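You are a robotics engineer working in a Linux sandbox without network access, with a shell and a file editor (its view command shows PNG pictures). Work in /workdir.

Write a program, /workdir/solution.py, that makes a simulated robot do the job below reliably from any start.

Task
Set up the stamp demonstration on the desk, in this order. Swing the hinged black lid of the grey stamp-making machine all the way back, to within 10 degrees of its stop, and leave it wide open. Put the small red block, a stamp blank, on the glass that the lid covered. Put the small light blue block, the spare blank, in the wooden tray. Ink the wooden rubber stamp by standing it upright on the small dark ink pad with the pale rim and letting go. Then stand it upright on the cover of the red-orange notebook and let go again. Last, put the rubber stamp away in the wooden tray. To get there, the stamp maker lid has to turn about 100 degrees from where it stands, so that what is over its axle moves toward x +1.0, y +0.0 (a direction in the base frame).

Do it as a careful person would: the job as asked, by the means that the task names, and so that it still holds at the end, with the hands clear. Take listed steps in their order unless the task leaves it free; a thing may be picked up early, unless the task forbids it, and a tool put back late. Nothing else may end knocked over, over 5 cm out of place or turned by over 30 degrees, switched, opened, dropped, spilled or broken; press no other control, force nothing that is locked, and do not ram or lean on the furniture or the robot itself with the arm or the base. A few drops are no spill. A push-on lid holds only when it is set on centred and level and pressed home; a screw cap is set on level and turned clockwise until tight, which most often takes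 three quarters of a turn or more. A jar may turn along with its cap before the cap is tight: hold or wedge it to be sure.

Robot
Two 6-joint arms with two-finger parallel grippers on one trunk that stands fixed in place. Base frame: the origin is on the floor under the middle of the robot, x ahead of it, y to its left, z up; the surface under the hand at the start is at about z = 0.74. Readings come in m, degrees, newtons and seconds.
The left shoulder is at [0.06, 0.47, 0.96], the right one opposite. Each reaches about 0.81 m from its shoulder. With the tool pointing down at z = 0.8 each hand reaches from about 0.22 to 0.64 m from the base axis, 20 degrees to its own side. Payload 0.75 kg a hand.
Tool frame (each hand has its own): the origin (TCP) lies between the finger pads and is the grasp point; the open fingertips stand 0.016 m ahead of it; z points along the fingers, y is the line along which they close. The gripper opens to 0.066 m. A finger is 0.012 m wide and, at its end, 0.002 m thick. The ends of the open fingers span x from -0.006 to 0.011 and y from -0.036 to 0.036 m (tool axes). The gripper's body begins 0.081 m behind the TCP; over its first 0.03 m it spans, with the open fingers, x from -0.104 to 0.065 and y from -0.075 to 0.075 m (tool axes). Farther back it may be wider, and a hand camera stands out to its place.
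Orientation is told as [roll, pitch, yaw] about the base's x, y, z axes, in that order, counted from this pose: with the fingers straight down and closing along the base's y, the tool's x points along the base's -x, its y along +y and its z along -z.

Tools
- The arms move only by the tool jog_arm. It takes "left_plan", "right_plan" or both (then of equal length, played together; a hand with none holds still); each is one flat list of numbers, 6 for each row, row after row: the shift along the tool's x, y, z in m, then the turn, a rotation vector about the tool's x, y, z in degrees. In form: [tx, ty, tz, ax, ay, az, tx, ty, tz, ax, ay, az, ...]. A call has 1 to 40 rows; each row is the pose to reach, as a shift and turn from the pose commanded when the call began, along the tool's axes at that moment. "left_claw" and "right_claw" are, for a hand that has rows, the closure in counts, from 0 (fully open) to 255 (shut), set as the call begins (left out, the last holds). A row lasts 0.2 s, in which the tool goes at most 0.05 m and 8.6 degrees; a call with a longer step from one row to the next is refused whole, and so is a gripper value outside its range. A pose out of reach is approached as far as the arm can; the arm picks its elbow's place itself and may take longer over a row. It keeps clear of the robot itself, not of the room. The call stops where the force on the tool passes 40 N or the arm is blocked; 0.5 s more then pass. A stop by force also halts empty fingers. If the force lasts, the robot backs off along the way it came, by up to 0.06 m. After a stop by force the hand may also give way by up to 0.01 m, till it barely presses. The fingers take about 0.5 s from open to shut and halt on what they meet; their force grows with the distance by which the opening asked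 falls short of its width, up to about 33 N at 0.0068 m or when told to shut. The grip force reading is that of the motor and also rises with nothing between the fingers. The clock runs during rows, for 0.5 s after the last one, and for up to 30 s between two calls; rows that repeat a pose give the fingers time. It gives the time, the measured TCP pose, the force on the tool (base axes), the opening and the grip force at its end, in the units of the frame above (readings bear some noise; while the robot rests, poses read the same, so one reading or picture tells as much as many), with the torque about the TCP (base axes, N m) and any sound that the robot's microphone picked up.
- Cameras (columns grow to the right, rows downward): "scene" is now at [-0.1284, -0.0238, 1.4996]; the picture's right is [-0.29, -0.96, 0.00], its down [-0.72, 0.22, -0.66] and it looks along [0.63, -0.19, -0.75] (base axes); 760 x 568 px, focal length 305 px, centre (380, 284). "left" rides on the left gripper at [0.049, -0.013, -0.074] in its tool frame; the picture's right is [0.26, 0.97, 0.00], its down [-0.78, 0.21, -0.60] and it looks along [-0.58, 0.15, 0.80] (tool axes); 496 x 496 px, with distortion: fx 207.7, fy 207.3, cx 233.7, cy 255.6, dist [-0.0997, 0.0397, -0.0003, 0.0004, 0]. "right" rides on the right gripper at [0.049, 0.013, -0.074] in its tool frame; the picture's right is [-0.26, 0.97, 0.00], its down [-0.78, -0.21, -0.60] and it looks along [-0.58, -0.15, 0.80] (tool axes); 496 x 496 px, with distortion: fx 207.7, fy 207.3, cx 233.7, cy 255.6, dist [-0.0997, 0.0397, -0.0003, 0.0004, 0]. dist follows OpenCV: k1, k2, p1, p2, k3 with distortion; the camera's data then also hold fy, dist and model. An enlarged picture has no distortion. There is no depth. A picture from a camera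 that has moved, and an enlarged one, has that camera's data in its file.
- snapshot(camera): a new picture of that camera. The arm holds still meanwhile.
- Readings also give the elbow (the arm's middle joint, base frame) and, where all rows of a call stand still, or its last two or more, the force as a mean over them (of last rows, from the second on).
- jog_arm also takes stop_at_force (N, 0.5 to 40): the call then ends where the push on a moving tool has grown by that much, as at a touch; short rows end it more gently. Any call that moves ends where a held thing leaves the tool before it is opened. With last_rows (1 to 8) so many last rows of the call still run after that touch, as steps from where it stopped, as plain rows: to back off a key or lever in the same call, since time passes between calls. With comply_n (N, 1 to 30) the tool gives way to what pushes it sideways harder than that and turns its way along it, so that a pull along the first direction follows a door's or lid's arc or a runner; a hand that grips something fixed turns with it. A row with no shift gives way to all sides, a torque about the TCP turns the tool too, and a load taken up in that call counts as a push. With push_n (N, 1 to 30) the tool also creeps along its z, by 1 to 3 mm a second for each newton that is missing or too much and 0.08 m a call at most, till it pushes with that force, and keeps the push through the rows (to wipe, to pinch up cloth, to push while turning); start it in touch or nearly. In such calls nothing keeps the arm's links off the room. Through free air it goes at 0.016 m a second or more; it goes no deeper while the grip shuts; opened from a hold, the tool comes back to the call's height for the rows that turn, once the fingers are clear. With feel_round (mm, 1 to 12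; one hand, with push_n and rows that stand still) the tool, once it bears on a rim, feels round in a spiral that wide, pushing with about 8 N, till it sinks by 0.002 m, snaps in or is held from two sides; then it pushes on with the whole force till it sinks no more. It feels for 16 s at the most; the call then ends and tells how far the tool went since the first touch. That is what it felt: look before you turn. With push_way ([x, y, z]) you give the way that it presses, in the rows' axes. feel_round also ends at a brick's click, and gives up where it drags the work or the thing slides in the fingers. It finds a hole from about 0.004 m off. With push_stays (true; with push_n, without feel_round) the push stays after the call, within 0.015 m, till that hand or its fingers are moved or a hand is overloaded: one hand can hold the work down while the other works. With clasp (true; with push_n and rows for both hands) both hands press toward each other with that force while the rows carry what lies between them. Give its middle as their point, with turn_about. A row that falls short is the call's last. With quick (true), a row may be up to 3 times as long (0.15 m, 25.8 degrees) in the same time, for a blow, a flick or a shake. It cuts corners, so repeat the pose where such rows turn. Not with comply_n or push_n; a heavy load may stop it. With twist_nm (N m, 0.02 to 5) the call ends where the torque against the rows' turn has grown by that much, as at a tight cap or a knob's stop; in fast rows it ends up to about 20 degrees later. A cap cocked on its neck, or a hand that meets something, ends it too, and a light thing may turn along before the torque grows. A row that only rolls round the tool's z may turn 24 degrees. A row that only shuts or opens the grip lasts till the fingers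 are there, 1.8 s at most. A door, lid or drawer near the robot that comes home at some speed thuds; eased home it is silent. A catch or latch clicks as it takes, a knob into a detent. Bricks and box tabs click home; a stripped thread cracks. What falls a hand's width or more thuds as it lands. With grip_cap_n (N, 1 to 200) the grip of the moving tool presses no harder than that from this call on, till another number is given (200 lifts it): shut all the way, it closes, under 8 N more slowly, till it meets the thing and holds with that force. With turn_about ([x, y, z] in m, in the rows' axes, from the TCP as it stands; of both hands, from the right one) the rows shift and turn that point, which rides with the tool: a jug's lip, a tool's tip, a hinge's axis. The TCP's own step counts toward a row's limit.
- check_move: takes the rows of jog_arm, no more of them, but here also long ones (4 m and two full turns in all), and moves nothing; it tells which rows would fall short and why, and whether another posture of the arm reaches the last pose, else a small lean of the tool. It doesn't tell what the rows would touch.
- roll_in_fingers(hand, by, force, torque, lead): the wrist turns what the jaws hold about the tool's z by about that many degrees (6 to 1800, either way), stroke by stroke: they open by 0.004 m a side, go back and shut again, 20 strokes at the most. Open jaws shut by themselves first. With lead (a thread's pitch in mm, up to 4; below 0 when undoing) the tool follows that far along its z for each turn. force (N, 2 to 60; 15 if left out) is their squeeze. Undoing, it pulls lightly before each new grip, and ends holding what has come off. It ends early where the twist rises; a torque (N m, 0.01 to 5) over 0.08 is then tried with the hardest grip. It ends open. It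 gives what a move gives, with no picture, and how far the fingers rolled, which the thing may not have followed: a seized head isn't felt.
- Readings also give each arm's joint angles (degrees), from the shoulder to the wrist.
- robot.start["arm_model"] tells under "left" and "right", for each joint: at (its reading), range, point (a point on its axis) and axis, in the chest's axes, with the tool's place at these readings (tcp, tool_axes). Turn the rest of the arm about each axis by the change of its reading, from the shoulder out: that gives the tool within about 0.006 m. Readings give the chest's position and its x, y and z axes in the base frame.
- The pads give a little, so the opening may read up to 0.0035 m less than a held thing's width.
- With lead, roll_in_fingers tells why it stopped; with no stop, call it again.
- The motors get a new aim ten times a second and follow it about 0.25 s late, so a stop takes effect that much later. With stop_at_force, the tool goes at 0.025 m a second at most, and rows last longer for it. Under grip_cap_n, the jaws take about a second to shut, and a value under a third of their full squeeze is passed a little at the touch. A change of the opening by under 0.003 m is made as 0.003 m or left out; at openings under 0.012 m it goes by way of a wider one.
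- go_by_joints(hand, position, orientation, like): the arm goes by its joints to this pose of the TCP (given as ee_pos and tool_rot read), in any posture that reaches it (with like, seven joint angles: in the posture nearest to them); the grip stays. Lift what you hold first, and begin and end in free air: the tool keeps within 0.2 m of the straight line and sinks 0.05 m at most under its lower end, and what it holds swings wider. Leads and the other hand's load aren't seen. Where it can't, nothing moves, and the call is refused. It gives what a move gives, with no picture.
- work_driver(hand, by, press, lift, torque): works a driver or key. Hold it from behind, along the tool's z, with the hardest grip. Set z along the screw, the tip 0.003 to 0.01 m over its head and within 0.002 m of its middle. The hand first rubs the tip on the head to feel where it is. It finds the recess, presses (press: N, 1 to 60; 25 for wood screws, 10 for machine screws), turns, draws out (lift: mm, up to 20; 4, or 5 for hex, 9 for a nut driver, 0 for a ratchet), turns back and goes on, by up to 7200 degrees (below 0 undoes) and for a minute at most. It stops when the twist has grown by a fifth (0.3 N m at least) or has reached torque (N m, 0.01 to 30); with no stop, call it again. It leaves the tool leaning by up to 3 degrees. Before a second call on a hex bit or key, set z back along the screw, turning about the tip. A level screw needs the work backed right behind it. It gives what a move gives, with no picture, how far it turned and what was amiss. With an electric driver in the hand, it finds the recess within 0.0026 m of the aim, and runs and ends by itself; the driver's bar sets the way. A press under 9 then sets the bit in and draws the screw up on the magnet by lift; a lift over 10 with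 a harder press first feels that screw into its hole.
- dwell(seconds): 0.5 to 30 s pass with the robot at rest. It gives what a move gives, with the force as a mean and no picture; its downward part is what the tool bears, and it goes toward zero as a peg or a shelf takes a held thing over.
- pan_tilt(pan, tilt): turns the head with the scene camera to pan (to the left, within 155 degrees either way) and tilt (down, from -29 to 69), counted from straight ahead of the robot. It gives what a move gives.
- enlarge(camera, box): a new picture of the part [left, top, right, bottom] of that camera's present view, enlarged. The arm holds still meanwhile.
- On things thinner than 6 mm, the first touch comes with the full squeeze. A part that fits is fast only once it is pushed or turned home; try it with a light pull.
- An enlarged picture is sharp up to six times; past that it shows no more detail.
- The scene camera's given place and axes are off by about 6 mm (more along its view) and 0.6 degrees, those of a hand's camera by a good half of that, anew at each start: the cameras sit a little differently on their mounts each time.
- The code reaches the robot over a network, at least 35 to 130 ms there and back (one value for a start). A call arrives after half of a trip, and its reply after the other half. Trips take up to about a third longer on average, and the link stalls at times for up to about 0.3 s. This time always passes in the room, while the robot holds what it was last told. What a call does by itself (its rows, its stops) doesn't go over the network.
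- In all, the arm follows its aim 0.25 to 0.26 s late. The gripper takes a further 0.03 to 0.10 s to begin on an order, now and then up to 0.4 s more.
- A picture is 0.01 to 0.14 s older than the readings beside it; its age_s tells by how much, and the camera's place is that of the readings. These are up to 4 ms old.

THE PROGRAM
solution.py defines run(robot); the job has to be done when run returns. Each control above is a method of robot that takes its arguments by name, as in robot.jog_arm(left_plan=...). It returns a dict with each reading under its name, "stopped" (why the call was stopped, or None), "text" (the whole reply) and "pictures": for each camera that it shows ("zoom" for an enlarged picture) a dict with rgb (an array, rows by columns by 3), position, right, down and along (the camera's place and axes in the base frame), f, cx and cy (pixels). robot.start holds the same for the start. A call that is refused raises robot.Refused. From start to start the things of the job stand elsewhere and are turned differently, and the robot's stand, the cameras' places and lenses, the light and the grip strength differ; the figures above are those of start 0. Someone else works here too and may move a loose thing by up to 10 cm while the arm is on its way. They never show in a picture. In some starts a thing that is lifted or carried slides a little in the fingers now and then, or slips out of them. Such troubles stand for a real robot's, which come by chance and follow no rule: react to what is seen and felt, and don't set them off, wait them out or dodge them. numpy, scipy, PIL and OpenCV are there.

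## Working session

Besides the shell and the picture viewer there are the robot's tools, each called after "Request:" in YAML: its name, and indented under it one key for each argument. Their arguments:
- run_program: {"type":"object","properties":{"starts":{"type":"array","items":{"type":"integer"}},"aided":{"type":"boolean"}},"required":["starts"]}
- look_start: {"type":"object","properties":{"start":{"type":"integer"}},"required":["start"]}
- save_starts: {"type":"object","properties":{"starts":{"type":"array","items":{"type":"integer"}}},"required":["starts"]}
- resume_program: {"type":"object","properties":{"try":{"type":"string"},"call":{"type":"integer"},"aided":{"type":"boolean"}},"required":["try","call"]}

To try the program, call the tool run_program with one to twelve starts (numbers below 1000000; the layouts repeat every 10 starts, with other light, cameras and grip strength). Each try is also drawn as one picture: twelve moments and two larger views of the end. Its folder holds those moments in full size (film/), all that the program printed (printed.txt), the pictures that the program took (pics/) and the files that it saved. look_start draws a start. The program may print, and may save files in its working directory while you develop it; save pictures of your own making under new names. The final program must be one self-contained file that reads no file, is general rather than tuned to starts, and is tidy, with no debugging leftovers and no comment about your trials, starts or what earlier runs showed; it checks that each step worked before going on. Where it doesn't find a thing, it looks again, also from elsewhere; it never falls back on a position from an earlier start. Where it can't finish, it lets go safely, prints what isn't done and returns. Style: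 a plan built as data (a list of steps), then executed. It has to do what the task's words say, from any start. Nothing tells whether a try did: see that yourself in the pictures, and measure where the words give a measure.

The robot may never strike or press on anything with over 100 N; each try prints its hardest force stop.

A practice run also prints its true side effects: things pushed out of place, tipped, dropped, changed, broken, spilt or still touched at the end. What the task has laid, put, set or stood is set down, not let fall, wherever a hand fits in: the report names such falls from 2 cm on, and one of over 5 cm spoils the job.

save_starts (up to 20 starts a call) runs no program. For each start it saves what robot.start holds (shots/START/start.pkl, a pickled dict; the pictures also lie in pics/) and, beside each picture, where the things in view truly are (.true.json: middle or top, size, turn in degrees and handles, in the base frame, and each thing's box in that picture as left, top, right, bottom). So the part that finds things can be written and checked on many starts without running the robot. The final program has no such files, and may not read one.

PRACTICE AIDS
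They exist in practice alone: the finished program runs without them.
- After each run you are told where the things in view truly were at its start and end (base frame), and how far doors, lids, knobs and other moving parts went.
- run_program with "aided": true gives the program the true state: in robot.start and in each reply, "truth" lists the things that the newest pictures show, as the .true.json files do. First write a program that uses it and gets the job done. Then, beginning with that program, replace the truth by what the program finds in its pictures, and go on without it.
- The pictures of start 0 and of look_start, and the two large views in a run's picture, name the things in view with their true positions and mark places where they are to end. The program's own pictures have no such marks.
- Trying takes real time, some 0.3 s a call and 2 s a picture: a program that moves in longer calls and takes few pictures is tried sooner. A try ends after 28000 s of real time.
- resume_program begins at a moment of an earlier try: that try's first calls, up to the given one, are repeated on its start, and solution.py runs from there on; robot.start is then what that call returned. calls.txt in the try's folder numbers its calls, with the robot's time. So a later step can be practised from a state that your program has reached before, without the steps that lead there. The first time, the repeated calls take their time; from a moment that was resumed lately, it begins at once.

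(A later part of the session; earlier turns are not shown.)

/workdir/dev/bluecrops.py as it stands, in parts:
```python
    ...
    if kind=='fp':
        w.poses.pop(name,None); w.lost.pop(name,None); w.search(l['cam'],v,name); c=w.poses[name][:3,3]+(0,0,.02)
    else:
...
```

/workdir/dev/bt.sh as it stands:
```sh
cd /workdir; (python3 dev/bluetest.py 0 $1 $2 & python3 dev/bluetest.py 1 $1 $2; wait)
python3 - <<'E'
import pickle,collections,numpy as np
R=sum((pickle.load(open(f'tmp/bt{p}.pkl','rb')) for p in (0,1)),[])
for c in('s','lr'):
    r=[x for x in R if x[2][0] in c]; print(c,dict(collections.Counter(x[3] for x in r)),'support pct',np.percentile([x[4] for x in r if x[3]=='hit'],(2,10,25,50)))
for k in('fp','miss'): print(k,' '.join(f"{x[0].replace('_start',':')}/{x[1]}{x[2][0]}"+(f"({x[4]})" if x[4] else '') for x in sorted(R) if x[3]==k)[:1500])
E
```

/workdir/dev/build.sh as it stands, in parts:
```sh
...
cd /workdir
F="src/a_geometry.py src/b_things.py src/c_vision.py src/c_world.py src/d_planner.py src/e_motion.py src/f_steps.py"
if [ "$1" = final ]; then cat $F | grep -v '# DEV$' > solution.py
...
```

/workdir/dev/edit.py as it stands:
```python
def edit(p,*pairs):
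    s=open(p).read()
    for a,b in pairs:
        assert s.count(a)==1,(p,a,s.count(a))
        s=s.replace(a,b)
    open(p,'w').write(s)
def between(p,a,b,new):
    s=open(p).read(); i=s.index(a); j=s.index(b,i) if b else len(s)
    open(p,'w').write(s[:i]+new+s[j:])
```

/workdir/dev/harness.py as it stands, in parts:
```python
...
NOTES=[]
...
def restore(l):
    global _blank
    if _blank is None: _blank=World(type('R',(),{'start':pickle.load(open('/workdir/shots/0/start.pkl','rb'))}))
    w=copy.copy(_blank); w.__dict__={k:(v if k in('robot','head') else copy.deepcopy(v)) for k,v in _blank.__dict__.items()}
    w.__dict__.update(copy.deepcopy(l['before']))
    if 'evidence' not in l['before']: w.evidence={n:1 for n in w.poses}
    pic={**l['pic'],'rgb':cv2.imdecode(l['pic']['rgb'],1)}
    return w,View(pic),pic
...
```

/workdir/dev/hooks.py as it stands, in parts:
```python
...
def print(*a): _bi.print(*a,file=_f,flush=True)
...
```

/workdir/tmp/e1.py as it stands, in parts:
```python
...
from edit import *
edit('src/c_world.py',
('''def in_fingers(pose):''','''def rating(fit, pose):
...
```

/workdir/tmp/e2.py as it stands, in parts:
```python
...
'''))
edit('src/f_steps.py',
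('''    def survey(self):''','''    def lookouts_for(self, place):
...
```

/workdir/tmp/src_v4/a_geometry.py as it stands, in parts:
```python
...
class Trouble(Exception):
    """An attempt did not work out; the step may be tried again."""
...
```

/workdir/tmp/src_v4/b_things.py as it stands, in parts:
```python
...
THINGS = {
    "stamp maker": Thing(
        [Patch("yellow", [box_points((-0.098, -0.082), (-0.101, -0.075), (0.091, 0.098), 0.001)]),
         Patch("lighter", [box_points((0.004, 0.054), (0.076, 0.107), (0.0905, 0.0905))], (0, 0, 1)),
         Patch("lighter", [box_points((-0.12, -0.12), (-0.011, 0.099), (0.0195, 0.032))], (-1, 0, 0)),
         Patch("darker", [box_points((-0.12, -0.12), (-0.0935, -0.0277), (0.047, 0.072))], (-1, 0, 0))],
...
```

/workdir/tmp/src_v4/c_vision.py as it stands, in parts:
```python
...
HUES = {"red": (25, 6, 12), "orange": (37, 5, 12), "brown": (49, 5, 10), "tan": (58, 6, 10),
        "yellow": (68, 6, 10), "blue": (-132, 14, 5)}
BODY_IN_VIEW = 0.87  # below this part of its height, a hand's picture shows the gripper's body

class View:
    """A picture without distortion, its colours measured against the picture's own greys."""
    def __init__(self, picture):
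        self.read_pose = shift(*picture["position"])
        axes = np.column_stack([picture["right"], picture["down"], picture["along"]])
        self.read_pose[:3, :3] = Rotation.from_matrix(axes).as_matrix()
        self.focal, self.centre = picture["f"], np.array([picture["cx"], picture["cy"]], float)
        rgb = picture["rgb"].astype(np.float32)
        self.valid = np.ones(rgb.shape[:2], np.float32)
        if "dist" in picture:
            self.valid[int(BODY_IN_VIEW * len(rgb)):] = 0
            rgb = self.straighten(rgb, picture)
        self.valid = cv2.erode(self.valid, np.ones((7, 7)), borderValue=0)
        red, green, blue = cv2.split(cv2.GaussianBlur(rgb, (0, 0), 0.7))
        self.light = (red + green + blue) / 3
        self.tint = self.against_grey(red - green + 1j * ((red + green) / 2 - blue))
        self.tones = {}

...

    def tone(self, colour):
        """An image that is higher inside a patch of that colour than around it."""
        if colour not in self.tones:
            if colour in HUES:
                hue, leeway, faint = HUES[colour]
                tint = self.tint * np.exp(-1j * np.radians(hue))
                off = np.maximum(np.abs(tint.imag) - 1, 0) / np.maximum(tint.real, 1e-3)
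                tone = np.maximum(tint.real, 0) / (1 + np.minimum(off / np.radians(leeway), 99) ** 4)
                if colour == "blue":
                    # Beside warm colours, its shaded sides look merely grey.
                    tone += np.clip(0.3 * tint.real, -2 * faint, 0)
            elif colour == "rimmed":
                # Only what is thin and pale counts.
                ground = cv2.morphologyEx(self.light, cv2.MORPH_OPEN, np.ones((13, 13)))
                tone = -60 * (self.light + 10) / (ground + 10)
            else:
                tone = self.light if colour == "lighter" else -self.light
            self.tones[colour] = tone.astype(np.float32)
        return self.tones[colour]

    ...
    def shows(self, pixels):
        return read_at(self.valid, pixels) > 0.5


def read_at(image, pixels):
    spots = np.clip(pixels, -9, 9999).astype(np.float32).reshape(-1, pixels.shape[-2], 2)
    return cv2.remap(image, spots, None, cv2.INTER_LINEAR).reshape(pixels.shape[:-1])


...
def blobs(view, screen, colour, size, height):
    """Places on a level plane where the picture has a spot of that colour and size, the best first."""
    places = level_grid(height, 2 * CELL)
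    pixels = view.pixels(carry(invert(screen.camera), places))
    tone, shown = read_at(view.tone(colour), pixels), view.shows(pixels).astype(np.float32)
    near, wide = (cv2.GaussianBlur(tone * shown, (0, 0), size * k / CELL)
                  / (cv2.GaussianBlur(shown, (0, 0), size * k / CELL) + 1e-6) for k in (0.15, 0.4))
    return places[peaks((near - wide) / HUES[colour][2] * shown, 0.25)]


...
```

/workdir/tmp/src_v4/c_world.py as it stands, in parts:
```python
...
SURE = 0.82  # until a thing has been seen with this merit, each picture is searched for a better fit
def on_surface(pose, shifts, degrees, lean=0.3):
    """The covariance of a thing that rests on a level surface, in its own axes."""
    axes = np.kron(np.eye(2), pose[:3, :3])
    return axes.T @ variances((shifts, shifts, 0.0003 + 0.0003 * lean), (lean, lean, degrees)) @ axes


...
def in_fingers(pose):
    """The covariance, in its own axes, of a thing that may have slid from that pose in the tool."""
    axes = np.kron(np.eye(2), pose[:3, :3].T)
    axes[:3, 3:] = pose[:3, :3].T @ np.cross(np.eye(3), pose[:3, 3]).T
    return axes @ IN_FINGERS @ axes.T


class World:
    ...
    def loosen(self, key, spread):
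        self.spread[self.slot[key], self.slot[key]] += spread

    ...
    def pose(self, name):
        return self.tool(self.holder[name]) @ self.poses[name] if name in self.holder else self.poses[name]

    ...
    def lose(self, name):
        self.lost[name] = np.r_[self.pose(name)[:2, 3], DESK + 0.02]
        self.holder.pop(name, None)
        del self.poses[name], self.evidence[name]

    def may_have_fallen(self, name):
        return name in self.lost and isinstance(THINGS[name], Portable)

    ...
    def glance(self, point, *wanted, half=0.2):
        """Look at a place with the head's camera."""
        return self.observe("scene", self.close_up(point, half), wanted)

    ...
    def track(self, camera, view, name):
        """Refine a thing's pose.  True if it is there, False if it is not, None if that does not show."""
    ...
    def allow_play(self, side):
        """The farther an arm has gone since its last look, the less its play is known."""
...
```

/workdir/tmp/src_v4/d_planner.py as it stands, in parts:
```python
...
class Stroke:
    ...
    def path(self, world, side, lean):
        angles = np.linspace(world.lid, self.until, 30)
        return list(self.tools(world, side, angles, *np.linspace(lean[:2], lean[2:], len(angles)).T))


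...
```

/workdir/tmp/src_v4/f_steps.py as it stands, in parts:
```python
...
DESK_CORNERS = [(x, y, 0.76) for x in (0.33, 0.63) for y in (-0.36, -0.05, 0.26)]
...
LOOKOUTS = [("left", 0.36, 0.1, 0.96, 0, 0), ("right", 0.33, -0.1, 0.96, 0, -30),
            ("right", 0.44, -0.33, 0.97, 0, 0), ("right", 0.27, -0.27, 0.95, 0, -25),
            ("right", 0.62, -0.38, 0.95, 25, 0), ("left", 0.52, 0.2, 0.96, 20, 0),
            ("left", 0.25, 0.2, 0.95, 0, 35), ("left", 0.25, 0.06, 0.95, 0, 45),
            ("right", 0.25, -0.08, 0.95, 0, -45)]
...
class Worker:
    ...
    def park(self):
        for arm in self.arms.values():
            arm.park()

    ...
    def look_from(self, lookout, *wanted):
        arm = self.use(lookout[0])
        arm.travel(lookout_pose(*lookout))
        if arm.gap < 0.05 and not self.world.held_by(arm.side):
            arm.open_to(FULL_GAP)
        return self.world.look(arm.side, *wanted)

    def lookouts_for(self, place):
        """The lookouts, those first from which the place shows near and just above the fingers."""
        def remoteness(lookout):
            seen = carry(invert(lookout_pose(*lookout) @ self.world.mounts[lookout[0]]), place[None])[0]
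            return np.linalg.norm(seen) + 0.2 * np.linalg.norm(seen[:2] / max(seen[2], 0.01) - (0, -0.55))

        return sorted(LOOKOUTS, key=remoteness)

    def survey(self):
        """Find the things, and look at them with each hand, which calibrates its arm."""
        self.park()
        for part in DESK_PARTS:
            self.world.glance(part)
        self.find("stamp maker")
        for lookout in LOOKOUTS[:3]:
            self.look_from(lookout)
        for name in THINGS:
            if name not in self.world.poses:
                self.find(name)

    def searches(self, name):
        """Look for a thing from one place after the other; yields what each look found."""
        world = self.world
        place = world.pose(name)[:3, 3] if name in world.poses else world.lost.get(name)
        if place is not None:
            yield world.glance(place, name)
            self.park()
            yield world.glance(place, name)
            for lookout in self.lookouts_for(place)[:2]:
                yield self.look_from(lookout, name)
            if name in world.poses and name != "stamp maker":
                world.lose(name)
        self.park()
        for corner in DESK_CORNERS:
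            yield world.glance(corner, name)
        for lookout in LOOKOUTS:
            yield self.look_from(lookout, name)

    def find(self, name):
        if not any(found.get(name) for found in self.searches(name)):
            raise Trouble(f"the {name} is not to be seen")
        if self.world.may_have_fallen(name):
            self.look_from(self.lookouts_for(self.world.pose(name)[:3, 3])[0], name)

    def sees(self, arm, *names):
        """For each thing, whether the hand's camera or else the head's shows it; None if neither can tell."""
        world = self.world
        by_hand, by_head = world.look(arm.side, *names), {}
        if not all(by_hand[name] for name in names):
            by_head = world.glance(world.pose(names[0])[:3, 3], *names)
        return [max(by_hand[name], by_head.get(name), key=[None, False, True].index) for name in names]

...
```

View /workdir/tmp/a.png

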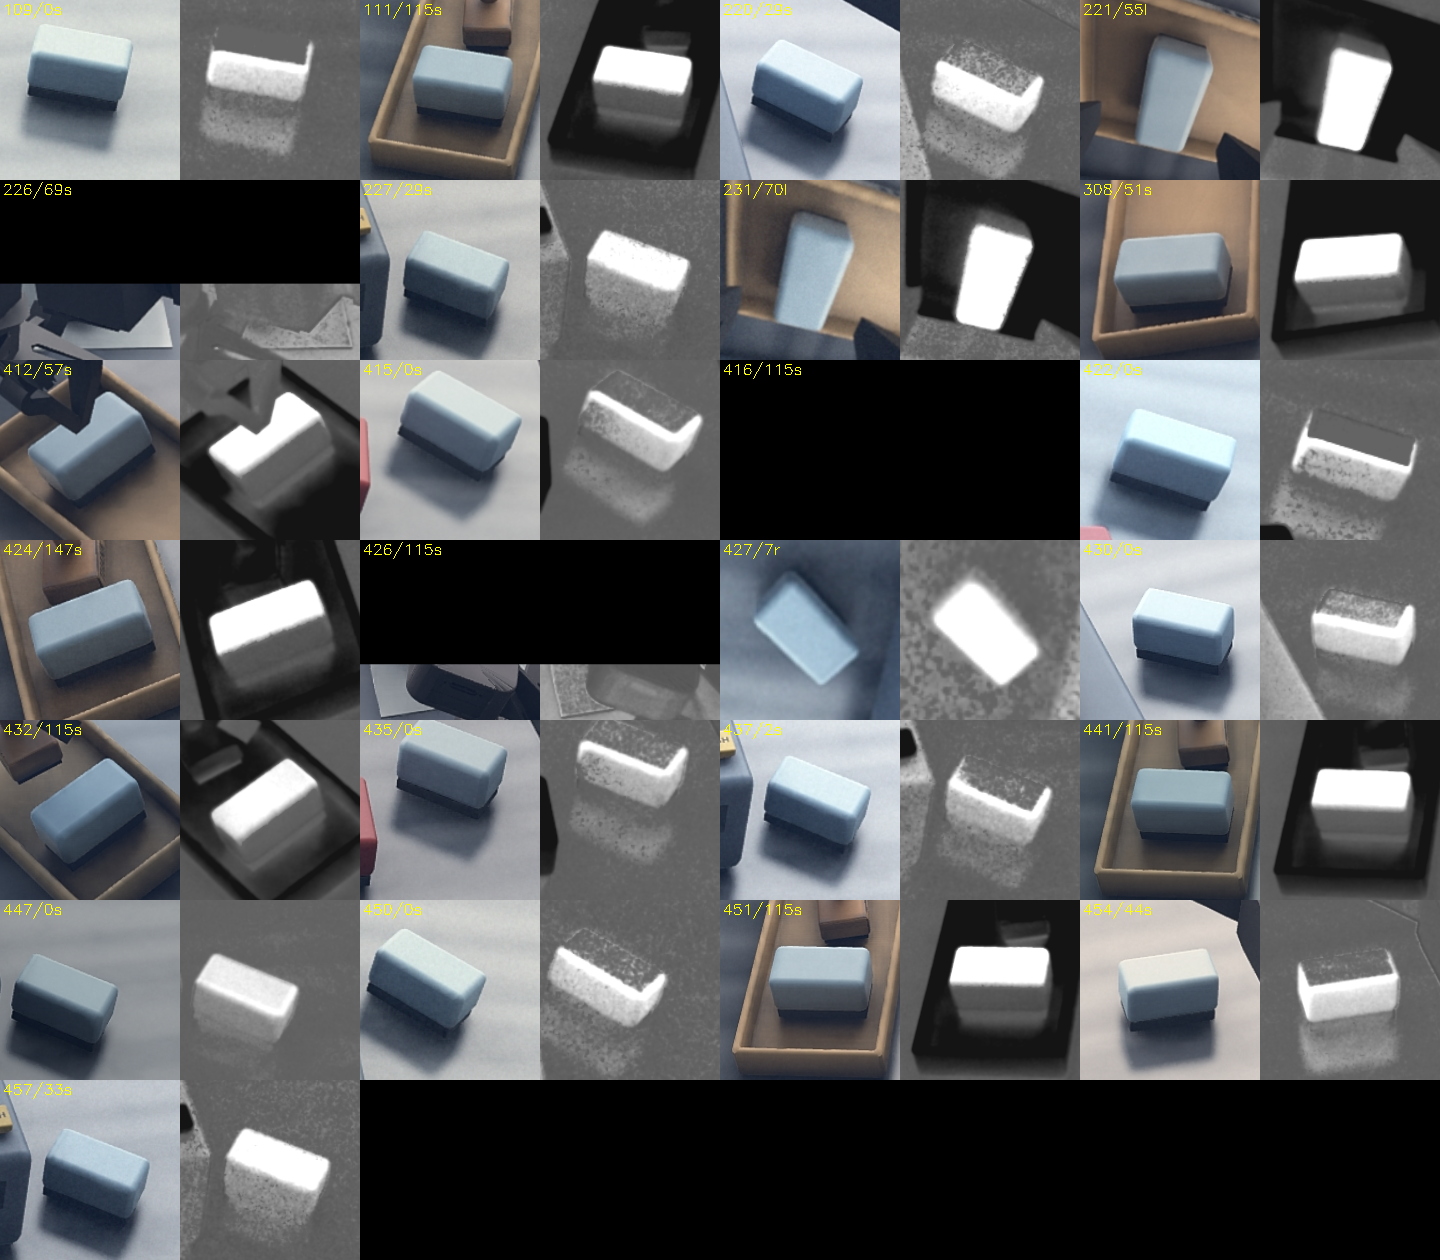

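```bash
cd /workdir; python3 - <<'EOF'
import sys; sys.path.insert(0,'dev')
from edit import *
edit('src/c_vision.py',
('''            if colour in HUES:
                hue, leeway, faint = HUES[colour]
                tint = self.tint * np.exp(-1j * np.radians(hue))
                off = np.maximum(np.abs(tint.imag) - 1, 0) / np.maximum(tint.real, 1e-3)
                tone = np.maximum(tint.real, 0) / (1 + np.minimum(off / np.radians(leeway), 99) ** 4)
                if colour == "blue":
                    # Beside warm colours, its shaded sides look merely grey.
                    tone += np.clip(0.3 * tint.real, -2 * faint, 0)
            elif colour == "rimmed":
''','''            if colour == "blue":
                tone = self.light_blue()
            elif colour in HUES:
                tone = self.chroma(*HUES[colour][:2])
            elif colour == "rimmed":
'''),
('''    def tone(self, colour):
''','''    def chroma(self, hue, leeway):
        """How strongly each pixel shows that hue."""
        tint = self.tint * np.exp(-1j * np.radians(hue))
        off = np.maximum(np.abs(tint.imag) - 1, 0) / np.maximum(tint.real, 1e-3)
        return np.maximum(tint.real, 0) / (1 + np.minimum(off / np.radians(leeway), 99) ** 4)

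    def light_blue(self):
        """In strong light it pales toward green; in the shade beside warm colours it looks merely grey."""
        hue, leeway, faint = HUES["blue"]
        glare = np.clip((self.light - 150) / 50, 0, 1)
        warmth = np.clip(-0.3 * (self.tint * np.exp(-1j * np.radians(hue))).real, 0, 2 * faint)
        return self.chroma(hue - 22 * glare, leeway + 18 * glare) - warmth

    def tone(self, colour):
'''),
('''    tone, shown = read_at(view.tone(colour), pixels), view.shows(pixels).astype(np.float32)
''','''    tone, shown = read_at(view.tone(colour), pixels), view.shows(pixels).astype(np.float32)
    if colour == "blue":
        # Shadows and dark grey things look faintly blue as well.
        tone = np.maximum(tone * read_at(view.light, pixels) / 150 - HUES[colour][2], 0)
'''))
EOF
time bash dev/bt.sh 1 0;  python3 dev/bluecrops.py miss 0 2
```

```text
s {'hit': 201, 'na': 222, 'miss': 49, 'fp': 2} support pct [0.69 0.77 0.84 0.91]
lr {'na': 358, 'hit': 317, 'miss': 7} support pct [0.78 0.84 0.89 0.96]
fp 018:435/0s(0.84) 022:442/0s(0.86)
miss 010:107/42s 010:109/41s 010:111/115s 010:112/57s 011:116/115s 011:220/58s 011:221/115s 011:223/0s 011:226/69s 011:226/115s 011:227/2s 011:227/29s 011:231/70l 012:300/40r 012:300/69s 012:308/51s 013:412/57s 013:413/23r 013:414/69s 013:415/102s 013:416/69s 013:416/115s 014:420/69s 014:421/115s 014:422/0s 014:422/7r 014:422/11s 014:422/63s 014:423/94s 014:424/147s 014:425/0s 014:426/115s 014:426/161s 014:427/7r 014:427/29s 014:428/127s 018:431/115s 018:432/115s 018:432/123s 018:434/58s 018:435/253s 018:436/69s 022:441/115s 022:442/101s 022:443/23r 022:445/108s 022:447/0s 022:447/2s 022:447/29s 025:450/69s 025:451/2s 025:451/115s 025:452/101s 025:454/92r 025:457/33s 025:459/41s
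real	1m38.115s
user	3m9.821s
sys	0m2.634s
```

View /workdir/tmp/a.png

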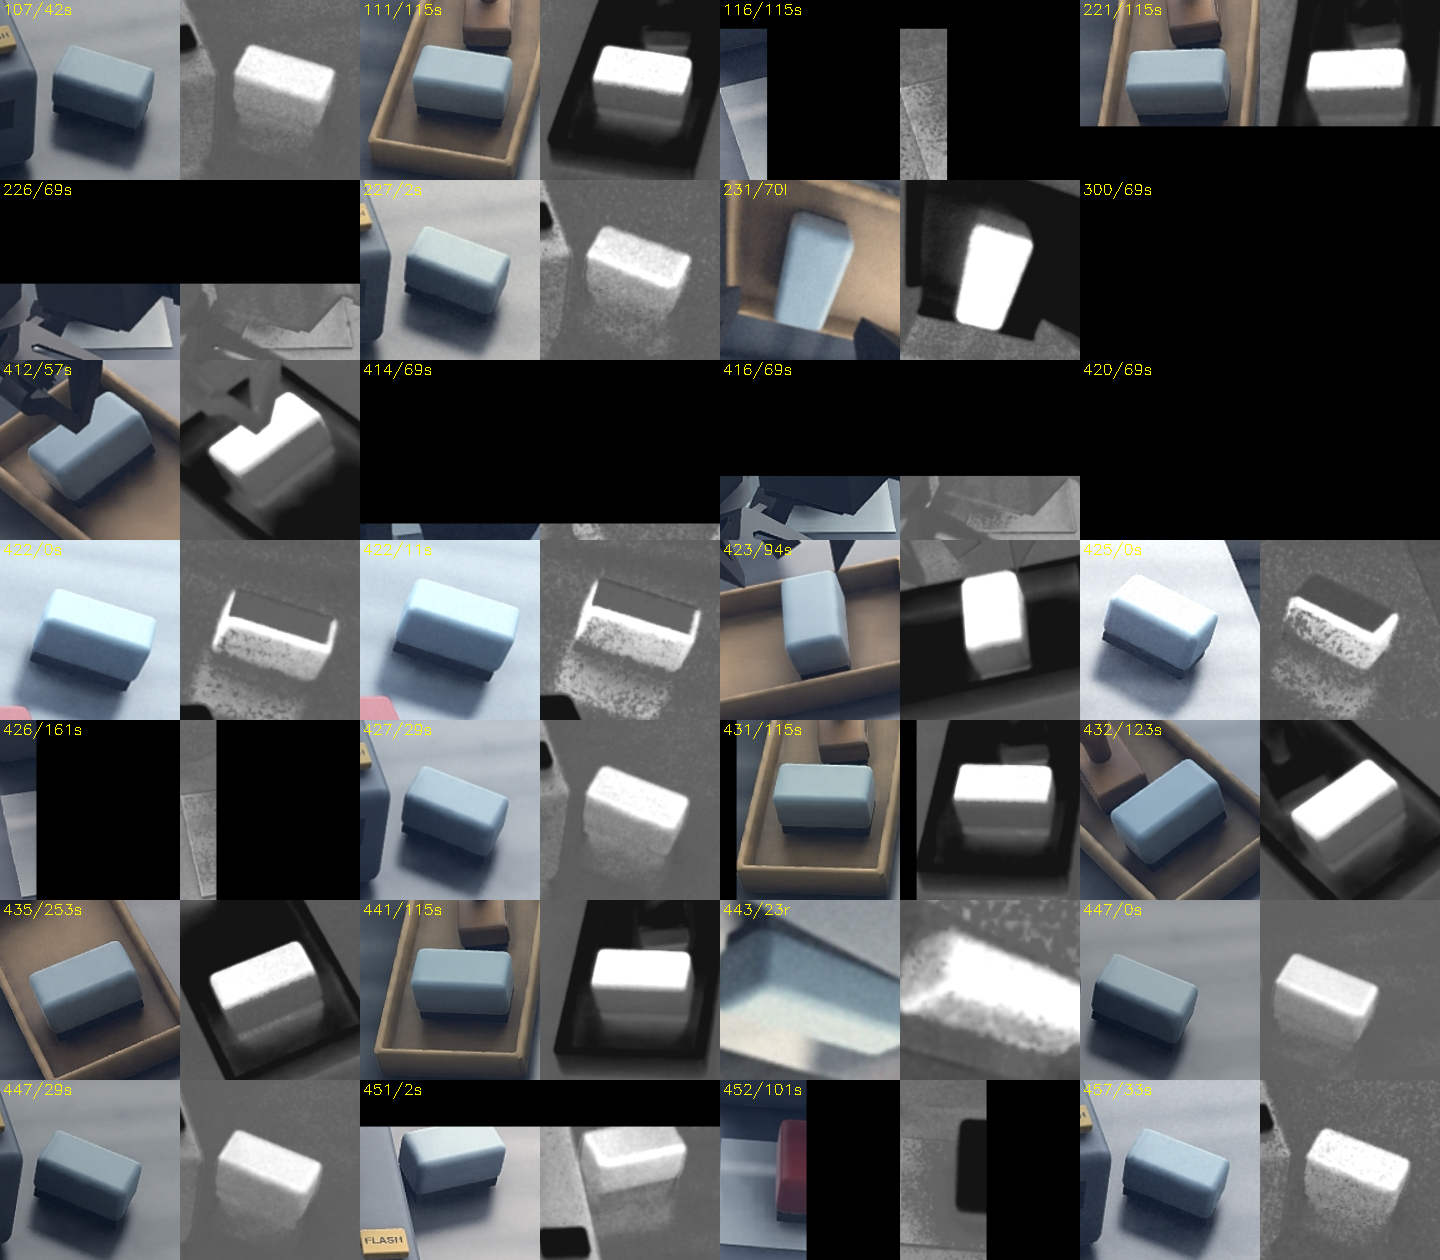

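```bash
cd /workdir; python3 - <<'EOF'
import sys; sys.path.insert(0,'dev')
from edit import *
edit('src/c_vision.py',
('''        return self.chroma(hue - 22 * glare, leeway + 18 * glare) - warmth
''','''        lit = np.clip(self.light / LIT, 0, 1)
        return (self.chroma(hue - 22 * glare, leeway + 18 * glare) + BASE) * lit - BASE - warmth
'''),
('''BODY_IN_VIEW =''','''import os; LIT, BASE = map(float, os.environ.get("LB", "120 3").split())
BODY_IN_VIEW ='''),
('''        red, green, blue = cv2.split(cv2.GaussianBlur(rgb, (0, 0), 0.7))
''','''        red, green, blue = cv2.split(cv2.GaussianBlur(rgb, (0, 0), 0.7))
        blue = np.where(blue > 252, np.maximum(blue, 2 * green - red), blue)  # where it is clipped
'''))
EOF
for lb in "120 3" "100 6" "150 5"; do echo "== $lb"; LB="$lb" bash dev/bt.sh 1 0; done
```

```text
== 120 3
s {'hit': 210, 'na': 222, 'miss': 38, 'fp': 4} support pct [0.69  0.799 0.85  0.91 ]
lr {'na': 351, 'hit': 325, 'miss': 6} support pct [0.7448 0.83   0.89   0.94  ]
fp 018:435/0s(0.82) 022:442/0s(0.87) 022:445/0s(0.93) 025:451/2s(0.89)
miss 010:111/115s 010:112/57s 011:116/115s 011:220/36r 011:220/58s 011:221/115s 011:223/0s 011:226/69s 011:226/115s 012:300/40r 012:300/69s 012:307/92r 012:308/51s 013:412/57s 013:413/23r 013:414/69s 013:415/102s 013:416/115s 014:420/69s 014:421/115s 014:422/63s 014:423/94s 014:424/147s 014:425/0s 014:426/115s 014:426/161s 014:428/127s 018:431/115s 018:432/115s 018:432/123s 018:434/58s 018:435/184s 018:435/253s 018:436/69s 022:441/115s 022:442/101s 022:443/23r 022:445/108s 022:446/115s 022:447/0s 022:447/29s 025:450/69s 025:452/101s 025:454/92r
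== 100 6
s {'hit': 207, 'na': 220, 'miss': 43, 'fp': 4} support pct [0.7112 0.806  0.87   0.93  ]
lr {'na': 349, 'hit': 326, 'miss': 7} support pct [0.78 0.86 0.92 0.96]
fp 018:435/0s(0.84) 022:442/0s(0.91) 022:445/0s(0.95) 024:5005/0s(0.82)
miss 010:111/115s 010:112/57s 011:116/115s 011:220/36r 011:220/58s 011:221/115s 011:223/0s 011:225/102s 011:226/69s 011:226/115s 012:300/40r 012:300/69s 012:308/51s 013:411/115s 013:412/57s 013:413/23r 013:415/102s 013:416/69s 013:416/115s 014:420/69s 014:421/115s 014:422/63s 014:423/94s 014:424/147s 014:425/0s 014:426/115s 014:426/161s 014:428/127s 018:431/115s 018:432/115s 018:432/123s 018:434/58s 018:435/184s 018:435/230s 018:435/253s 018:436/69s 022:440/92l 022:441/115s 022:443/23r 022:444/69s 022:445/108s 022:447/29s 022:449/7r 025:450/69s 025:451/2s 025:451/115s 025:452/101s 025:454/92r 025:455/105s 025:465/102s
== 150 5
s {'miss': 54, 'na': 230, 'hit': 185, 'fp': 5} support pct [0.7  0.79 0.82 0.89]
lr {'na': 358, 'miss': 14, 'hit': 310} support pct [0.75 0.8  0.86 0.91]
fp 018:431/2s(0.87) 018:435/0s(0.77) 022:442/0s(0.88) 024:5005/0s(0.83) 025:451/2s(0.87)
miss 010:107/0s 010:107/7r 010:107/23s 010:107/42s 010:111/115s 010:112/57s 011:116/115s 011:220/36r 011:220/58s 011:221/115s 011:223/0s 011:224/69s 011:225/102s 011:226/69s 011:226/115s 011:227/29s 011:231/70l 012:300/40r 012:300/69s 012:307/92r 012:308/51s 013:411/115s 013:412/57s 013:413/23r 013:414/69s 013:415/102s 013:416/115s 014:420/69s 014:422/63s 014:423/94s 014:424/147s 014:425/0s 014:426/115s 014:426/161s 014:427/0s 014:427/7r 014:427/29s 014:428/127s 018:431/115s 018:432/115s 018:432/123s 018:434/58s 018:435/48l 018:435/184s 018:435/230s 018:435/253s 018:436/69s 018:437/7r 022:441/115s 022:442/101s 022:443/23r 022:444/69s 022:445/108s 022:447/0s 022:447/2s 022:447/7r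 022:447/29s 022:449/7r 024:5005/104s 025:450/69s 025:451/115s 025:452/101s 025:454/92r 025:455/105s 025:457/33s 025:465/0s 025:465/102s 025:467/7r
```

```bash
cd /workdir; LB="100 3" bash dev/bt.sh 1 0; LB="100 3" python3 dev/bluecrops.py fp 0 1
```

```text
s {'hit': 215, 'na': 218, 'miss': 38, 'fp': 3} support pct [0.69 0.8  0.85 0.93]
lr {'na': 349, 'hit': 327, 'miss': 6} support pct [0.7552 0.85   0.91   0.96  ]
fp 018:435/0s(0.84) 022:442/0s(0.88) 022:445/0s(0.95)
miss 010:111/115s 010:112/57s 011:116/115s 011:220/36r 011:220/58s 011:221/115s 011:223/0s 011:226/69s 011:226/115s 012:300/40r 012:300/69s 012:308/51s 013:412/57s 013:413/23r 013:415/102s 013:416/69s 013:416/115s 014:420/69s 014:421/115s 014:422/63s 014:423/94s 014:424/147s 014:425/0s 014:426/115s 014:426/161s 014:428/127s 018:431/115s 018:432/115s 018:432/123s 018:434/58s 018:435/184s 018:435/253s 018:436/69s 022:441/115s 022:443/23r 022:445/108s 022:447/29s 022:449/7r 024:5005/104s 025:450/69s 025:451/2s 025:451/115s 025:452/101s 025:454/92r
```

View /workdir/tmp/a.png

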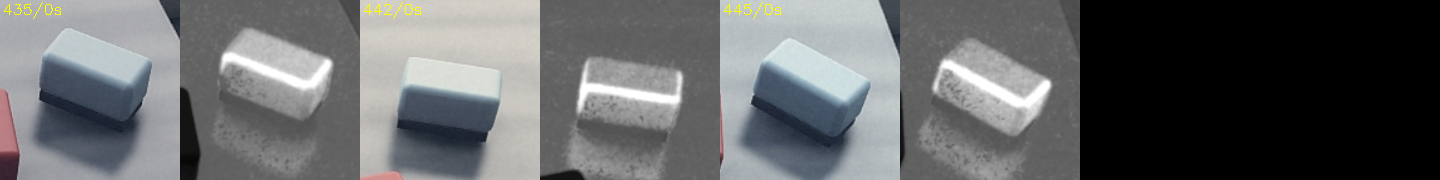

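```bash
cd /workdir; python3 - <<'EOF'
import sys; sys.path.insert(0,'dev')
from edit import *
edit('src/c_vision.py',
('''import os; LIT, BASE = map(float, os.environ.get("LB", "120 3").split())
''',''),
('''        lit = np.clip(self.light / LIT, 0, 1)
        return (self.chroma(hue - 22 * glare, leeway + 18 * glare) + BASE) * lit - BASE - warmth
''','''        gloom = np.clip(1 - self.light / 100, 0, 1)
        return self.chroma(hue - 22 * glare, leeway + 18 * glare) * (1 - gloom) - 3 * gloom - warmth
'''))
EOF
for a in "1.15 0" "0.75 0" "1 1"; do echo "== $a"; bash dev/bt.sh $a | cut -c1-420; done
```

```text
== 1.15 0
s {'hit': 180, 'na': 217, 'miss': 73, 'fp': 4} support pct [0.69  0.729 0.81  0.89 ]
lr {'na': 353, 'hit': 291, 'miss': 37, 'fp': 1} support pct [0.718 0.79  0.89  0.95 ]
fp 014:423/138l(0.98) 018:431/0s(0.75) 018:435/0s(0.86) 022:449/0s(0.91) 025:456/46s(0.93)
miss 010:109/0s 010:109/7r 010:111/0s 010:111/2s 010:111/115s 010:112/57s 011:116/115s 011:220/0s 011:220/29s 011:220/58s 011:221/115s 011:223/0s 011:226/32r 011:226/115s 011:229/7r 011:231/70l 012:300/69s 012:303/7r 012:304/7r 012:304/23s 012:308/45l 012:308/51s 012:308/54l 013:410/0s 013:410/7r 013:410/29s 013:410/33s 013:411/0s 013:411/2s 013:411/7r 013:411/29s 013:412/57s 013:413/23r 013:413/32r 013:414/0s 013:41
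== 0.75 0
s {'miss': 65, 'na': 223, 'hit': 183, 'fp': 3} support pct [0.71 0.78 0.83 0.89]
lr {'na': 357, 'miss': 11, 'hit': 314} support pct [0.7326 0.82   0.86   0.92  ]
fp 018:431/2s(0.88) 022:442/0s(0.91) 022:445/0s(0.88)
miss 010:107/0s 010:107/7r 010:107/23s 010:107/42s 010:108/0s 010:109/0s 010:112/57s 011:116/115s 011:220/58s 011:221/115s 011:222/0s 011:223/0s 011:224/69s 011:225/0s 011:225/102s 011:226/69s 011:226/115s 011:227/29s 011:231/70l 012:300/0s 012:300/69s 012:303/23s 012:307/92r 012:308/51s 013:411/115s 013:412/57s 013:413/23r 013:414/69s 013:415/102s 013:416/69s 013:416/115s 013:419/0s 014:420/69s 014:421/115s 014:422/
== 1 1
s {'hit': 263, 'na': 204, 'fp': 5, 'miss': 2} support pct [0.81 0.84 0.9  0.94]
lr {'na': 343, 'hit': 328, 'miss': 4, 'fp': 7} support pct [0.8254 0.9    0.94   0.97  ]
fp 010:109/0s(0.95) 012:300/40r(0.79) 012:302/7r(0.99) 014:427/6r(1.0) 014:428/7r(0.98) 018:432/92r(0.88) 018:435/0s(0.82) 022:440/92l(0.77) 022:442/0s(0.92) 022:445/0s(0.97) 022:447/6r(0.97) 024:5005/0s(0.87)
miss 011:220/36r 013:412/57s 013:413/23r 014:423/94s 022:443/23r 022:447/32r
```

```bash
cd /workdir; sed -i "s/w.poses.pop(name,None); w.lost.pop(name,None); w.search/w.poses.pop(name,None); w.lost[name]=np.zeros(3); w.search/" dev/bluecrops.py; python3 dev/bluecrops.py fp 0 1; python3 - <<'EOF'
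import sys,glob,os; sys.path.insert(0,'/workdir/dev')
from harness import *
import collections
ev=collections.defaultdict(list)
for f in sorted(glob.glob('tmp/set/*.pkl')):
    ls=[l for l in pickle.load(open(f,'rb')) if 8<=l['i']<=30 and 'evidence' in l['before']]
    if not ls: continue
    for n,e in ls[0]['before']['evidence'].items(): ev[n].append((round(e,2),os.path.basename(f)[9:-4]))
for n,e in ev.items(): print(n,len(e),sorted(e)[:6])
EOF
```

```text
notebook 53 [(np.float64(0.81), '413'), (np.float64(0.81), '443'), (np.float64(0.81), '453'), (np.float64(0.82), '423'), (np.float64(0.82), '433'), (np.float64(0.86), '436')]
stamp maker 53 [(np.float64(0.87), '422'), (np.float64(0.87), '451'), (np.float64(0.88), '411'), (np.float64(0.88), '416'), (np.float64(0.88), '440'), (np.float64(0.88), '441')]
red blank 52 [(np.float64(0.73), '423'), (np.float64(0.78), '426'), (np.float64(0.82), '427'), (np.float64(0.86), '454'), (np.float64(0.95), '418'), (np.float64(0.96), '458')]
rubber stamp 53 [(np.float64(0.93), '422'), (np.float64(0.94), '444'), (np.float64(0.94), '459'), (np.float64(0.95), '418'), (np.float64(0.95), '443'), (np.float64(0.96), '415')]
blue blank 52 [(np.float64(0.68), '456'), (np.float64(0.77), '436'), (np.float64(0.77), '437'), (np.float64(0.78), '427'), (np.float64(0.79), '447'), (np.float64(0.8), '457')]
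tray 53 [(np.float64(0.79), '416'), (np.float64(0.79), '450'), (np.float64(0.8), '436'), (np.float64(0.8), '440'), (np.float64(0.81), '426'), (np.float64(0.82), '410')]
ink pad 53 [(np.float64(0.65), '465'), (np.float64(0.69), '435'), (np.float64(0.7), '443'), (np.float64(0.7), '5005'), (np.float64(0.72), '423'), (np.float64(0.72), '425')]
```

View /workdir/tmp/a.png

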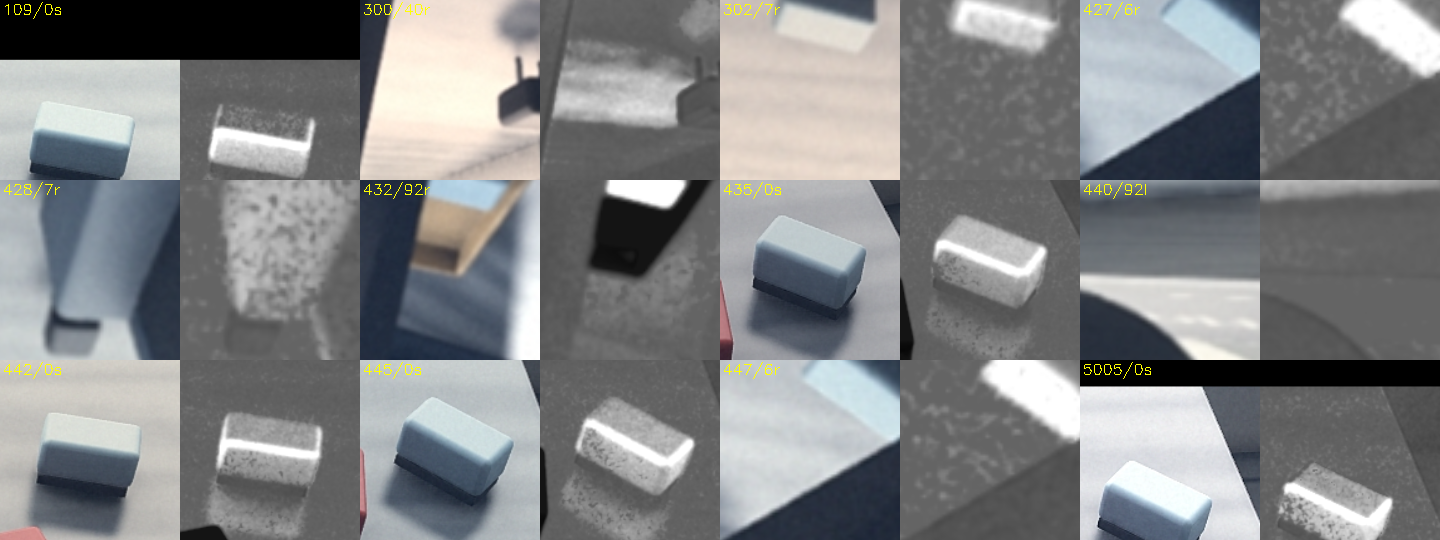

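```bash
cd /workdir; python3 - <<'EOF'
import sys; sys.path.insert(0,'dev')
from edit import *
edit('src/f_steps.py',
('''    def searches(self, name):
        """Look for a thing from one place after the other; yields what each look found."""
        world = self.world
''','''    def looks_near(self, name):
        """Look for a thing where it was last seen; yields what each look found."""
        world = self.world
'''),
('''            if name in world.poses and name != "stamp maker":
                world.lose(name)
        self.park()
        for corner in DESK_CORNERS:
            yield world.glance(corner, name)
        for lookout in LOOKOUTS:
            yield self.look_from(lookout, name)

    def find(self, name):
        if not any(found.get(name) for found in self.searches(name)):
            raise Trouble(f"the {name} is not to be seen")
        if self.world.may_have_fallen(name):
            self.look_from(self.lookouts_for(self.world.pose(name)[:3, 3])[0], name)
''','''
    def looks_around(self, name):
        """Look for a thing all over the desk; yields what each look found."""
        self.park()
        for corner in DESK_CORNERS:
            yield self.world.glance(corner, name)
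        for lookout in LOOKOUTS:
            yield self.look_from(lookout, name)

    def shows_in(self, looks, name):
        """Look until the thing shows, and on until it shows beyond doubt if it is one to be gripped."""
        seen = False
        for found in looks:
            seen = seen or found.get(name)
            if seen and (self.world.evidence[name] >= SURE or not isinstance(THINGS[name], Portable)):
                break
        return seen

    def find(self, name):
        world = self.world
        seen = self.shows_in(self.looks_near(name), name)
        if not seen and name in world.poses and name != "stamp maker":
            world.lose(name)
        if not (seen and world.is_sure_of(name) or self.shows_in(self.looks_around(name), name) or seen):
            raise Trouble(f"the {name} is not to be seen")
        if world.may_have_fallen(name):
            self.look_from(self.lookouts_for(world.pose(name)[:3, 3])[0], name)
'''))
EOF
grep -n "RELEASE\|done\|way" runs/025_start454/log.txt | head -20; awk '/RELEASE red/{c++} c==1' runs/025_start454/log.txt | head -40 | cut -c1-200
```

```text
40:done: find the things
75:done: swing the stamp maker's lid all the way back
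85:   way red blank direct 0.5948613606401412 right [None, np.float64(0.1153560768190898)]
112:   way red blank direct inf None [0]
113:   ways 0.4426110360005301 right [np.float64(inf), np.float64(0.09598965519977587)]
130:RELEASE red bl h0/0 t0
148:   way red blank direct 0.6521894228061648 right [None, np.float64(0.3363987013812182)]
173:   way red blank direct 0.12614104407629959 right [0]
200:RELEASE red bl h-0/-1 t3
211:done: put the red blank on the glass
217:   way blue blank direct inf None [None, np.float64(1.0845476702797576)]
218:   ways 1.7234555937352702 left [np.float64(inf), np.float64(1.2210810990038787)]
239:   way blue blank direct inf None [0]
240:   ways 1.7228522807537094 left [np.float64(inf), np.float64(0.5506467178346917)]
260:RELEASE blue b h0/-2 t0
272:   way blue blank direct 1.762147062056473 left [np.float64(0.11773520939197009), np.float64(0.1335109762788251)]
294:   way blue blank direct 1.6413763931919165 left [0]
314:RELEASE blue b h-0/-1 t2
322:done: put the blue blank in the tray
327:   way rubber stamp direct 0.21649381459156866 right [None, np.float64(0.10974851767259608)]
RELEASE red bl h0/0 t0
      r t=114.5 n=4 p=[ 0.4   -0.296  0.773] lag=[0.8 4.  4. ] 0.6 gap=0.0519 q=[ 31.  25. 117. -13.  34.  72.] 
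      r t=117.1 n=10 p=[ 0.395 -0.296  0.85 ] lag=[ -4.4  -2.2 -11.4] 1.4 gap=0.0519 q=[ 32.  14. 116. -11.  47.  68.] 
  [27] right ('red blank',) 0.2s red :1.00/1.0/0 blue:0.93/0.4/0
         red blank: true [0.407, -0.302, 0.759] yaw 150.0 tilt 0 foot 0.74 err [2.8 3.2 0.1] -0 tilt~0
  [28] scene ('stamp maker', 'red blank') 0.5s note:1.00/0.8/1 stam:0.97/0.7/1 red :0.96/0.8/2 rubb:0.97/1.0/0 blue:0.49/0.4/0 ink :0.85/0.7/0/c0.83
         notebook: true [0.287, -0.187, 0.744] yaw 115.0 tilt 0 foot 0.74 err [ 4.5  4.  -0.5] -1 tilt~1
         red blank: true [0.407, -0.302, 0.759] yaw 150.0 tilt 0 foot 0.74 err [3.4 4.1 0. ] 0 tilt~0
         ink pad: true [0.343, -0.048, 0.747] yaw -136.0 tilt 0 foot 0.74 err [ 5.   3.7 -0.9] -1 tilt~0
  [29] scene ('stamp maker',) 0.2s note:1.00/0.4/0 tray:0.97/0.4/0 stam:0.90/1.0/1 red :0.94/0.8/2 blue:0.87/0.4/0 ink :0.78/0.4/0/c0.71
         notebook: true [0.287, -0.187, 0.744] yaw 115.0 tilt 0 foot 0.74 err [ 4.4  3.9 -0.7] -1 tilt~1
         red blank: true [0.407, -0.302, 0.759] yaw 150.0 tilt 0 foot 0.74 err [ 3.5  4.3 -0. ] 0 tilt~0
         tray: true [0.567, 0.144, 0.752] yaw 7.0 tilt 0 foot 0.74 err [6.1 2.9 0.4] 0 tilt~1
         ink pad: true [0.343, -0.048, 0.747] yaw -136.0 tilt 0 foot 0.74 err [ 4.8  3.4 -1.1] -1 tilt~1
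  [30] scene ('red blank',) 0.2s note:1.00/0.8/1 stam:0.97/0.7/1 red :0.98/0.8/1 rubb:0.96/1.0/0 blue:0.44/0.4/0 ink :0.86/0.7/0/c0.84
         notebook: true [0.287, -0.187, 0.744] yaw 115.0 tilt 0 foot 0.74 err [ 4.7  3.8 -1.1] -1 tilt~1
         red blank: true [0.407, -0.302, 0.759] yaw 150.0 tilt 0 foot 0.74 err [ 3.5  4.1 -0. ] 0 tilt~1
         ink pad: true [0.343, -0.048, 0.747] yaw -136.0 tilt 0 foot 0.74 err [ 4.9  3.4 -1.1] -1 tilt~1
   way red blank direct 0.6521894228061648 right [None, np.float64(0.3363987013812182)]
      r t=119.8 n=2 p=[ 0.395 -0.294  0.85 ] lag=[-4.5 -0.2 -9.9] 1.4 gap=0.0657 q=[ 31.  14. 115. -10.  47.  68.] 
      r t=128.4 n=40 p=[ 0.404 -0.3    0.859] lag=[ 0.1 -0.9 -6.6] 1.2 gap=0.0657 q=[ 39.  13. 120. -36.  45. -33.] 
      r t=132.6 n=18 p=[ 0.398 -0.292  0.832] lag=[0.9 1.4 4.8] 1.2 gap=0.0657 q=[ 42.  16. 123. -47.  40. -72.] 
  [31] right ('red blank',) 0.1s note:0.98/0.7/4 red :1.00/1.0/1 rubb:0.98/0.4/2
         notebook: true [0.287, -0.187, 0.744] yaw 115.0 tilt 0 foot 0.74 err [ 4.9  3.1 -1.7] -0 tilt~1
         red blank: true [0.407, -0.302, 0.759] yaw 150.0 tilt 0 foot 0.74 err [ 3.3  4.  -0.1] 0 tilt~1
      r t=134.2 n=4 p=[ 0.405 -0.295  0.809] lag=[1.5 2.9 4.7] 0.8 gap=0.0657 q=[ 41.  20. 123. -51.  38. -67.] 
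  [32] right ('red blank',) 0.1s note:0.92/0.5/0 red :1.00/1.0/1 rubb:0.98/0.2/1
         notebook: true [0.287, -0.187, 0.744] yaw 115.0 tilt 0 foot 0.74 err [ 5.2  2.7 -1.9] -0 tilt~1
         red blank: true [0.407, -0.302, 0.759] yaw 150.0 tilt 0 foot 0.74 err [ 3.2  4.  -0.1] -0 tilt~1
      r t=135.7 n=3 p=[ 0.407 -0.298  0.785] lag=[1.2 1.  3. ] 0.5 gap=0.0657 q=[ 40.  24. 123. -55.  35. -63.] 
  [33] right ('red blank',) 0.1s note:1.00/0.3/1 red :1.00/1.0/0
         notebook: true [0.287, -0.187, 0.744] yaw 115.0 tilt 0 foot 0.74 err [ 5.3  2.4 -2.2] -1 tilt~1
         red blank: true [0.407, -0.302, 0.759] yaw 150.0 tilt 0 foot 0.74 err [ 3.1  4.  -0. ] -0 tilt~1
      r t=137.1 n=3 p=[ 0.41  -0.297  0.765] lag=[-0.9  0.7  2. ] 0.2 gap=0.0657 q=[ 40.  28. 122. -59.  33. -58.] 
  [34] right ('red blank',) 0.1s red :1.00/1.0/0
         red blank: true [0.407, -0.302, 0.759] yaw 150.0 tilt 0 foot 0.74 err [ 3.   3.9 -0. ] -0 tilt~0
      r t=138.5 n=2 p=[ 0.41  -0.297  0.765] lag=[-0.6  0.7  1.8] 0.2 gap=0.0329 q=[ 40.  28. 122. -59.  33. -58.] 
  [35] right ('red blank',) 0.1s red :1.00/0.6/0
         red blank: true [0.408, -0.299, 0.759] yaw 151.0 tilt 0 foot 0.74 err [ 1.8  1.  -0.4] -1 tilt~1
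      r t=140.6 n=7 p=[ 0.403 -0.293  0.804] lag=[-0.5  0.6 -7.6] 0.9 gap=0.0329 q=[ 42.  21. 122. -51.  38. -66.] 
```

```bash
cd /workdir; python3 - <<'EOF'
import sys,re; sys.path.insert(0,'dev')
from edit import *
s=open('src/f_steps.py').read()
a=s.index('    def shows_in(self'); b=s.index('    def sees(self')
s=s[:a]+'''    def look_for(self, name):
        """Look from one place after the other until there is no doubt; gives whether the thing showed at all."""
        world, seen = self.world, False
        for looks in (self.looks_near(name), self.looks_around(name)):
            for found in looks:
                seen = seen or found.get(name)
                if seen and world.is_sure_of(name):
                    return True
            if not seen and name in world.poses and name != "stamp maker":
                world.lose(name)
        return seen

    def find(self, name):
        if not self.look_for(name):
            raise Trouble(f"the {name} is not to be seen")
        if self.world.may_have_fallen(name):
            self.look_from(self.lookouts_for(self.world.pose(name)[:3, 3])[0], name)

'''+s[b:]
open('src/f_steps.py','w').write(s)
edit('src/f_steps.py',('''            if name not in self.world.poses:
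                self.find(name)
''','''            if not self.world.is_sure_of(name):
                self.find(name)
'''))
edit('src/c_world.py',('''    def may_have_fallen(self, name):
''','''    def is_sure_of(self, name):
        """Whether its place is known; that of a thing to be gripped has to be so beyond doubt."""
        return name in self.poses and (self.evidence[name] >= SURE or not isinstance(THINGS[name], Portable))

    def may_have_fallen(self, name):
'''))
EOF
cat > dev/trackcmp.py <<'EOF'
import sys,glob,os; sys.path.insert(0,'/workdir/dev')
from harness import *
def old(self):
    hue,leeway,faint=HUES['blue']; t=(self.tint*np.exp(-1j*np.radians(hue))).real
    return self.chroma(hue,leeway)+np.clip(0.3*t,-2*faint,0)
new=View.light_blue; name='blue blank'; R=[]
for r in sys.argv[1:]:
    for i,l in enumerate(looks(r)):
        if name not in l['wanted'] or name not in l['before']['poses']: continue
        o=[]
        for f in (old,new):
            View.light_blue=f; w,v,pic=restore(l)
            if l['cam']!='scene': w.allow_play(l['cam'])
            w.loosen(name,0.1*in_fingers(w.poses[name]) if name in w.holder else on_surface(w.poses[name],0.0005,0.5))
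            NOTES.clear(); w.track(l['cam'],v,name)
            o.append(NOTES[0][2] if NOTES else None)
        if o[0] and o[1]: R.append((l['cam']=='scene',name in w.holder,o[0].support,o[1].support,np.linalg.norm(o[0].step[:3]-o[1].step[:3])*1000,np.degrees(np.linalg.norm(o[0].step[3:]-o[1].step[3:]))))
R=np.array(R,float)
for s in (0,1):
    for h in (0,1):
        x=R[(R[:,0]==s)&(R[:,1]==h)]
        if len(x): print('scene' if s else 'hand','held' if h else 'free',len(x),'old',np.percentile(x[:,2],(2,10,50)).round(2),'new',np.percentile(x[:,3],(2,10,50)).round(2),'mm',np.percentile(x[:,4],(50,90,99)).round(1),'deg',np.percentile(x[:,5],(50,90,99)).round(1))
EOF
(python3 dev/trackcmp.py $(cd runs; ls -d 022_* 014_*) > tmp/c0.txt & python3 dev/trackcmp.py $(cd runs; ls -d 025_* 013_* | grep -v 456) > tmp/c1.txt; wait); cat tmp/c0.txt tmp/c1.txt
```

```text
hand free 222 old [0.74 0.87 0.96] new [0.72 0.86 0.97] mm [0.2 0.5 1.8] deg [0.1 0.3 0.7]
hand held 250 old [0.7  0.83 0.96] new [0.71 0.82 0.96] mm [0.2 0.6 1.8] deg [0.3 1.1 4. ]
scene free 104 old [0.52 0.58 0.77] new [0.52 0.59 0.92] mm [0.2 0.4 1. ] deg [0.1 0.3 0.7]
hand free 212 old [0.65 0.83 0.96] new [0.76 0.87 0.97] mm [0.2 0.6 2.6] deg [0.1 0.3 0.6]
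hand held 252 old [0.64 0.77 0.96] new [0.69 0.83 0.97] mm [0.2 0.6 1.3] deg [0.3 1.1 1.8]
scene free 107 old [0.49 0.56 0.71] new [0.5  0.59 0.92] mm [ 0.1  0.4 10.4] deg [0.1 0.3 0.8]
```

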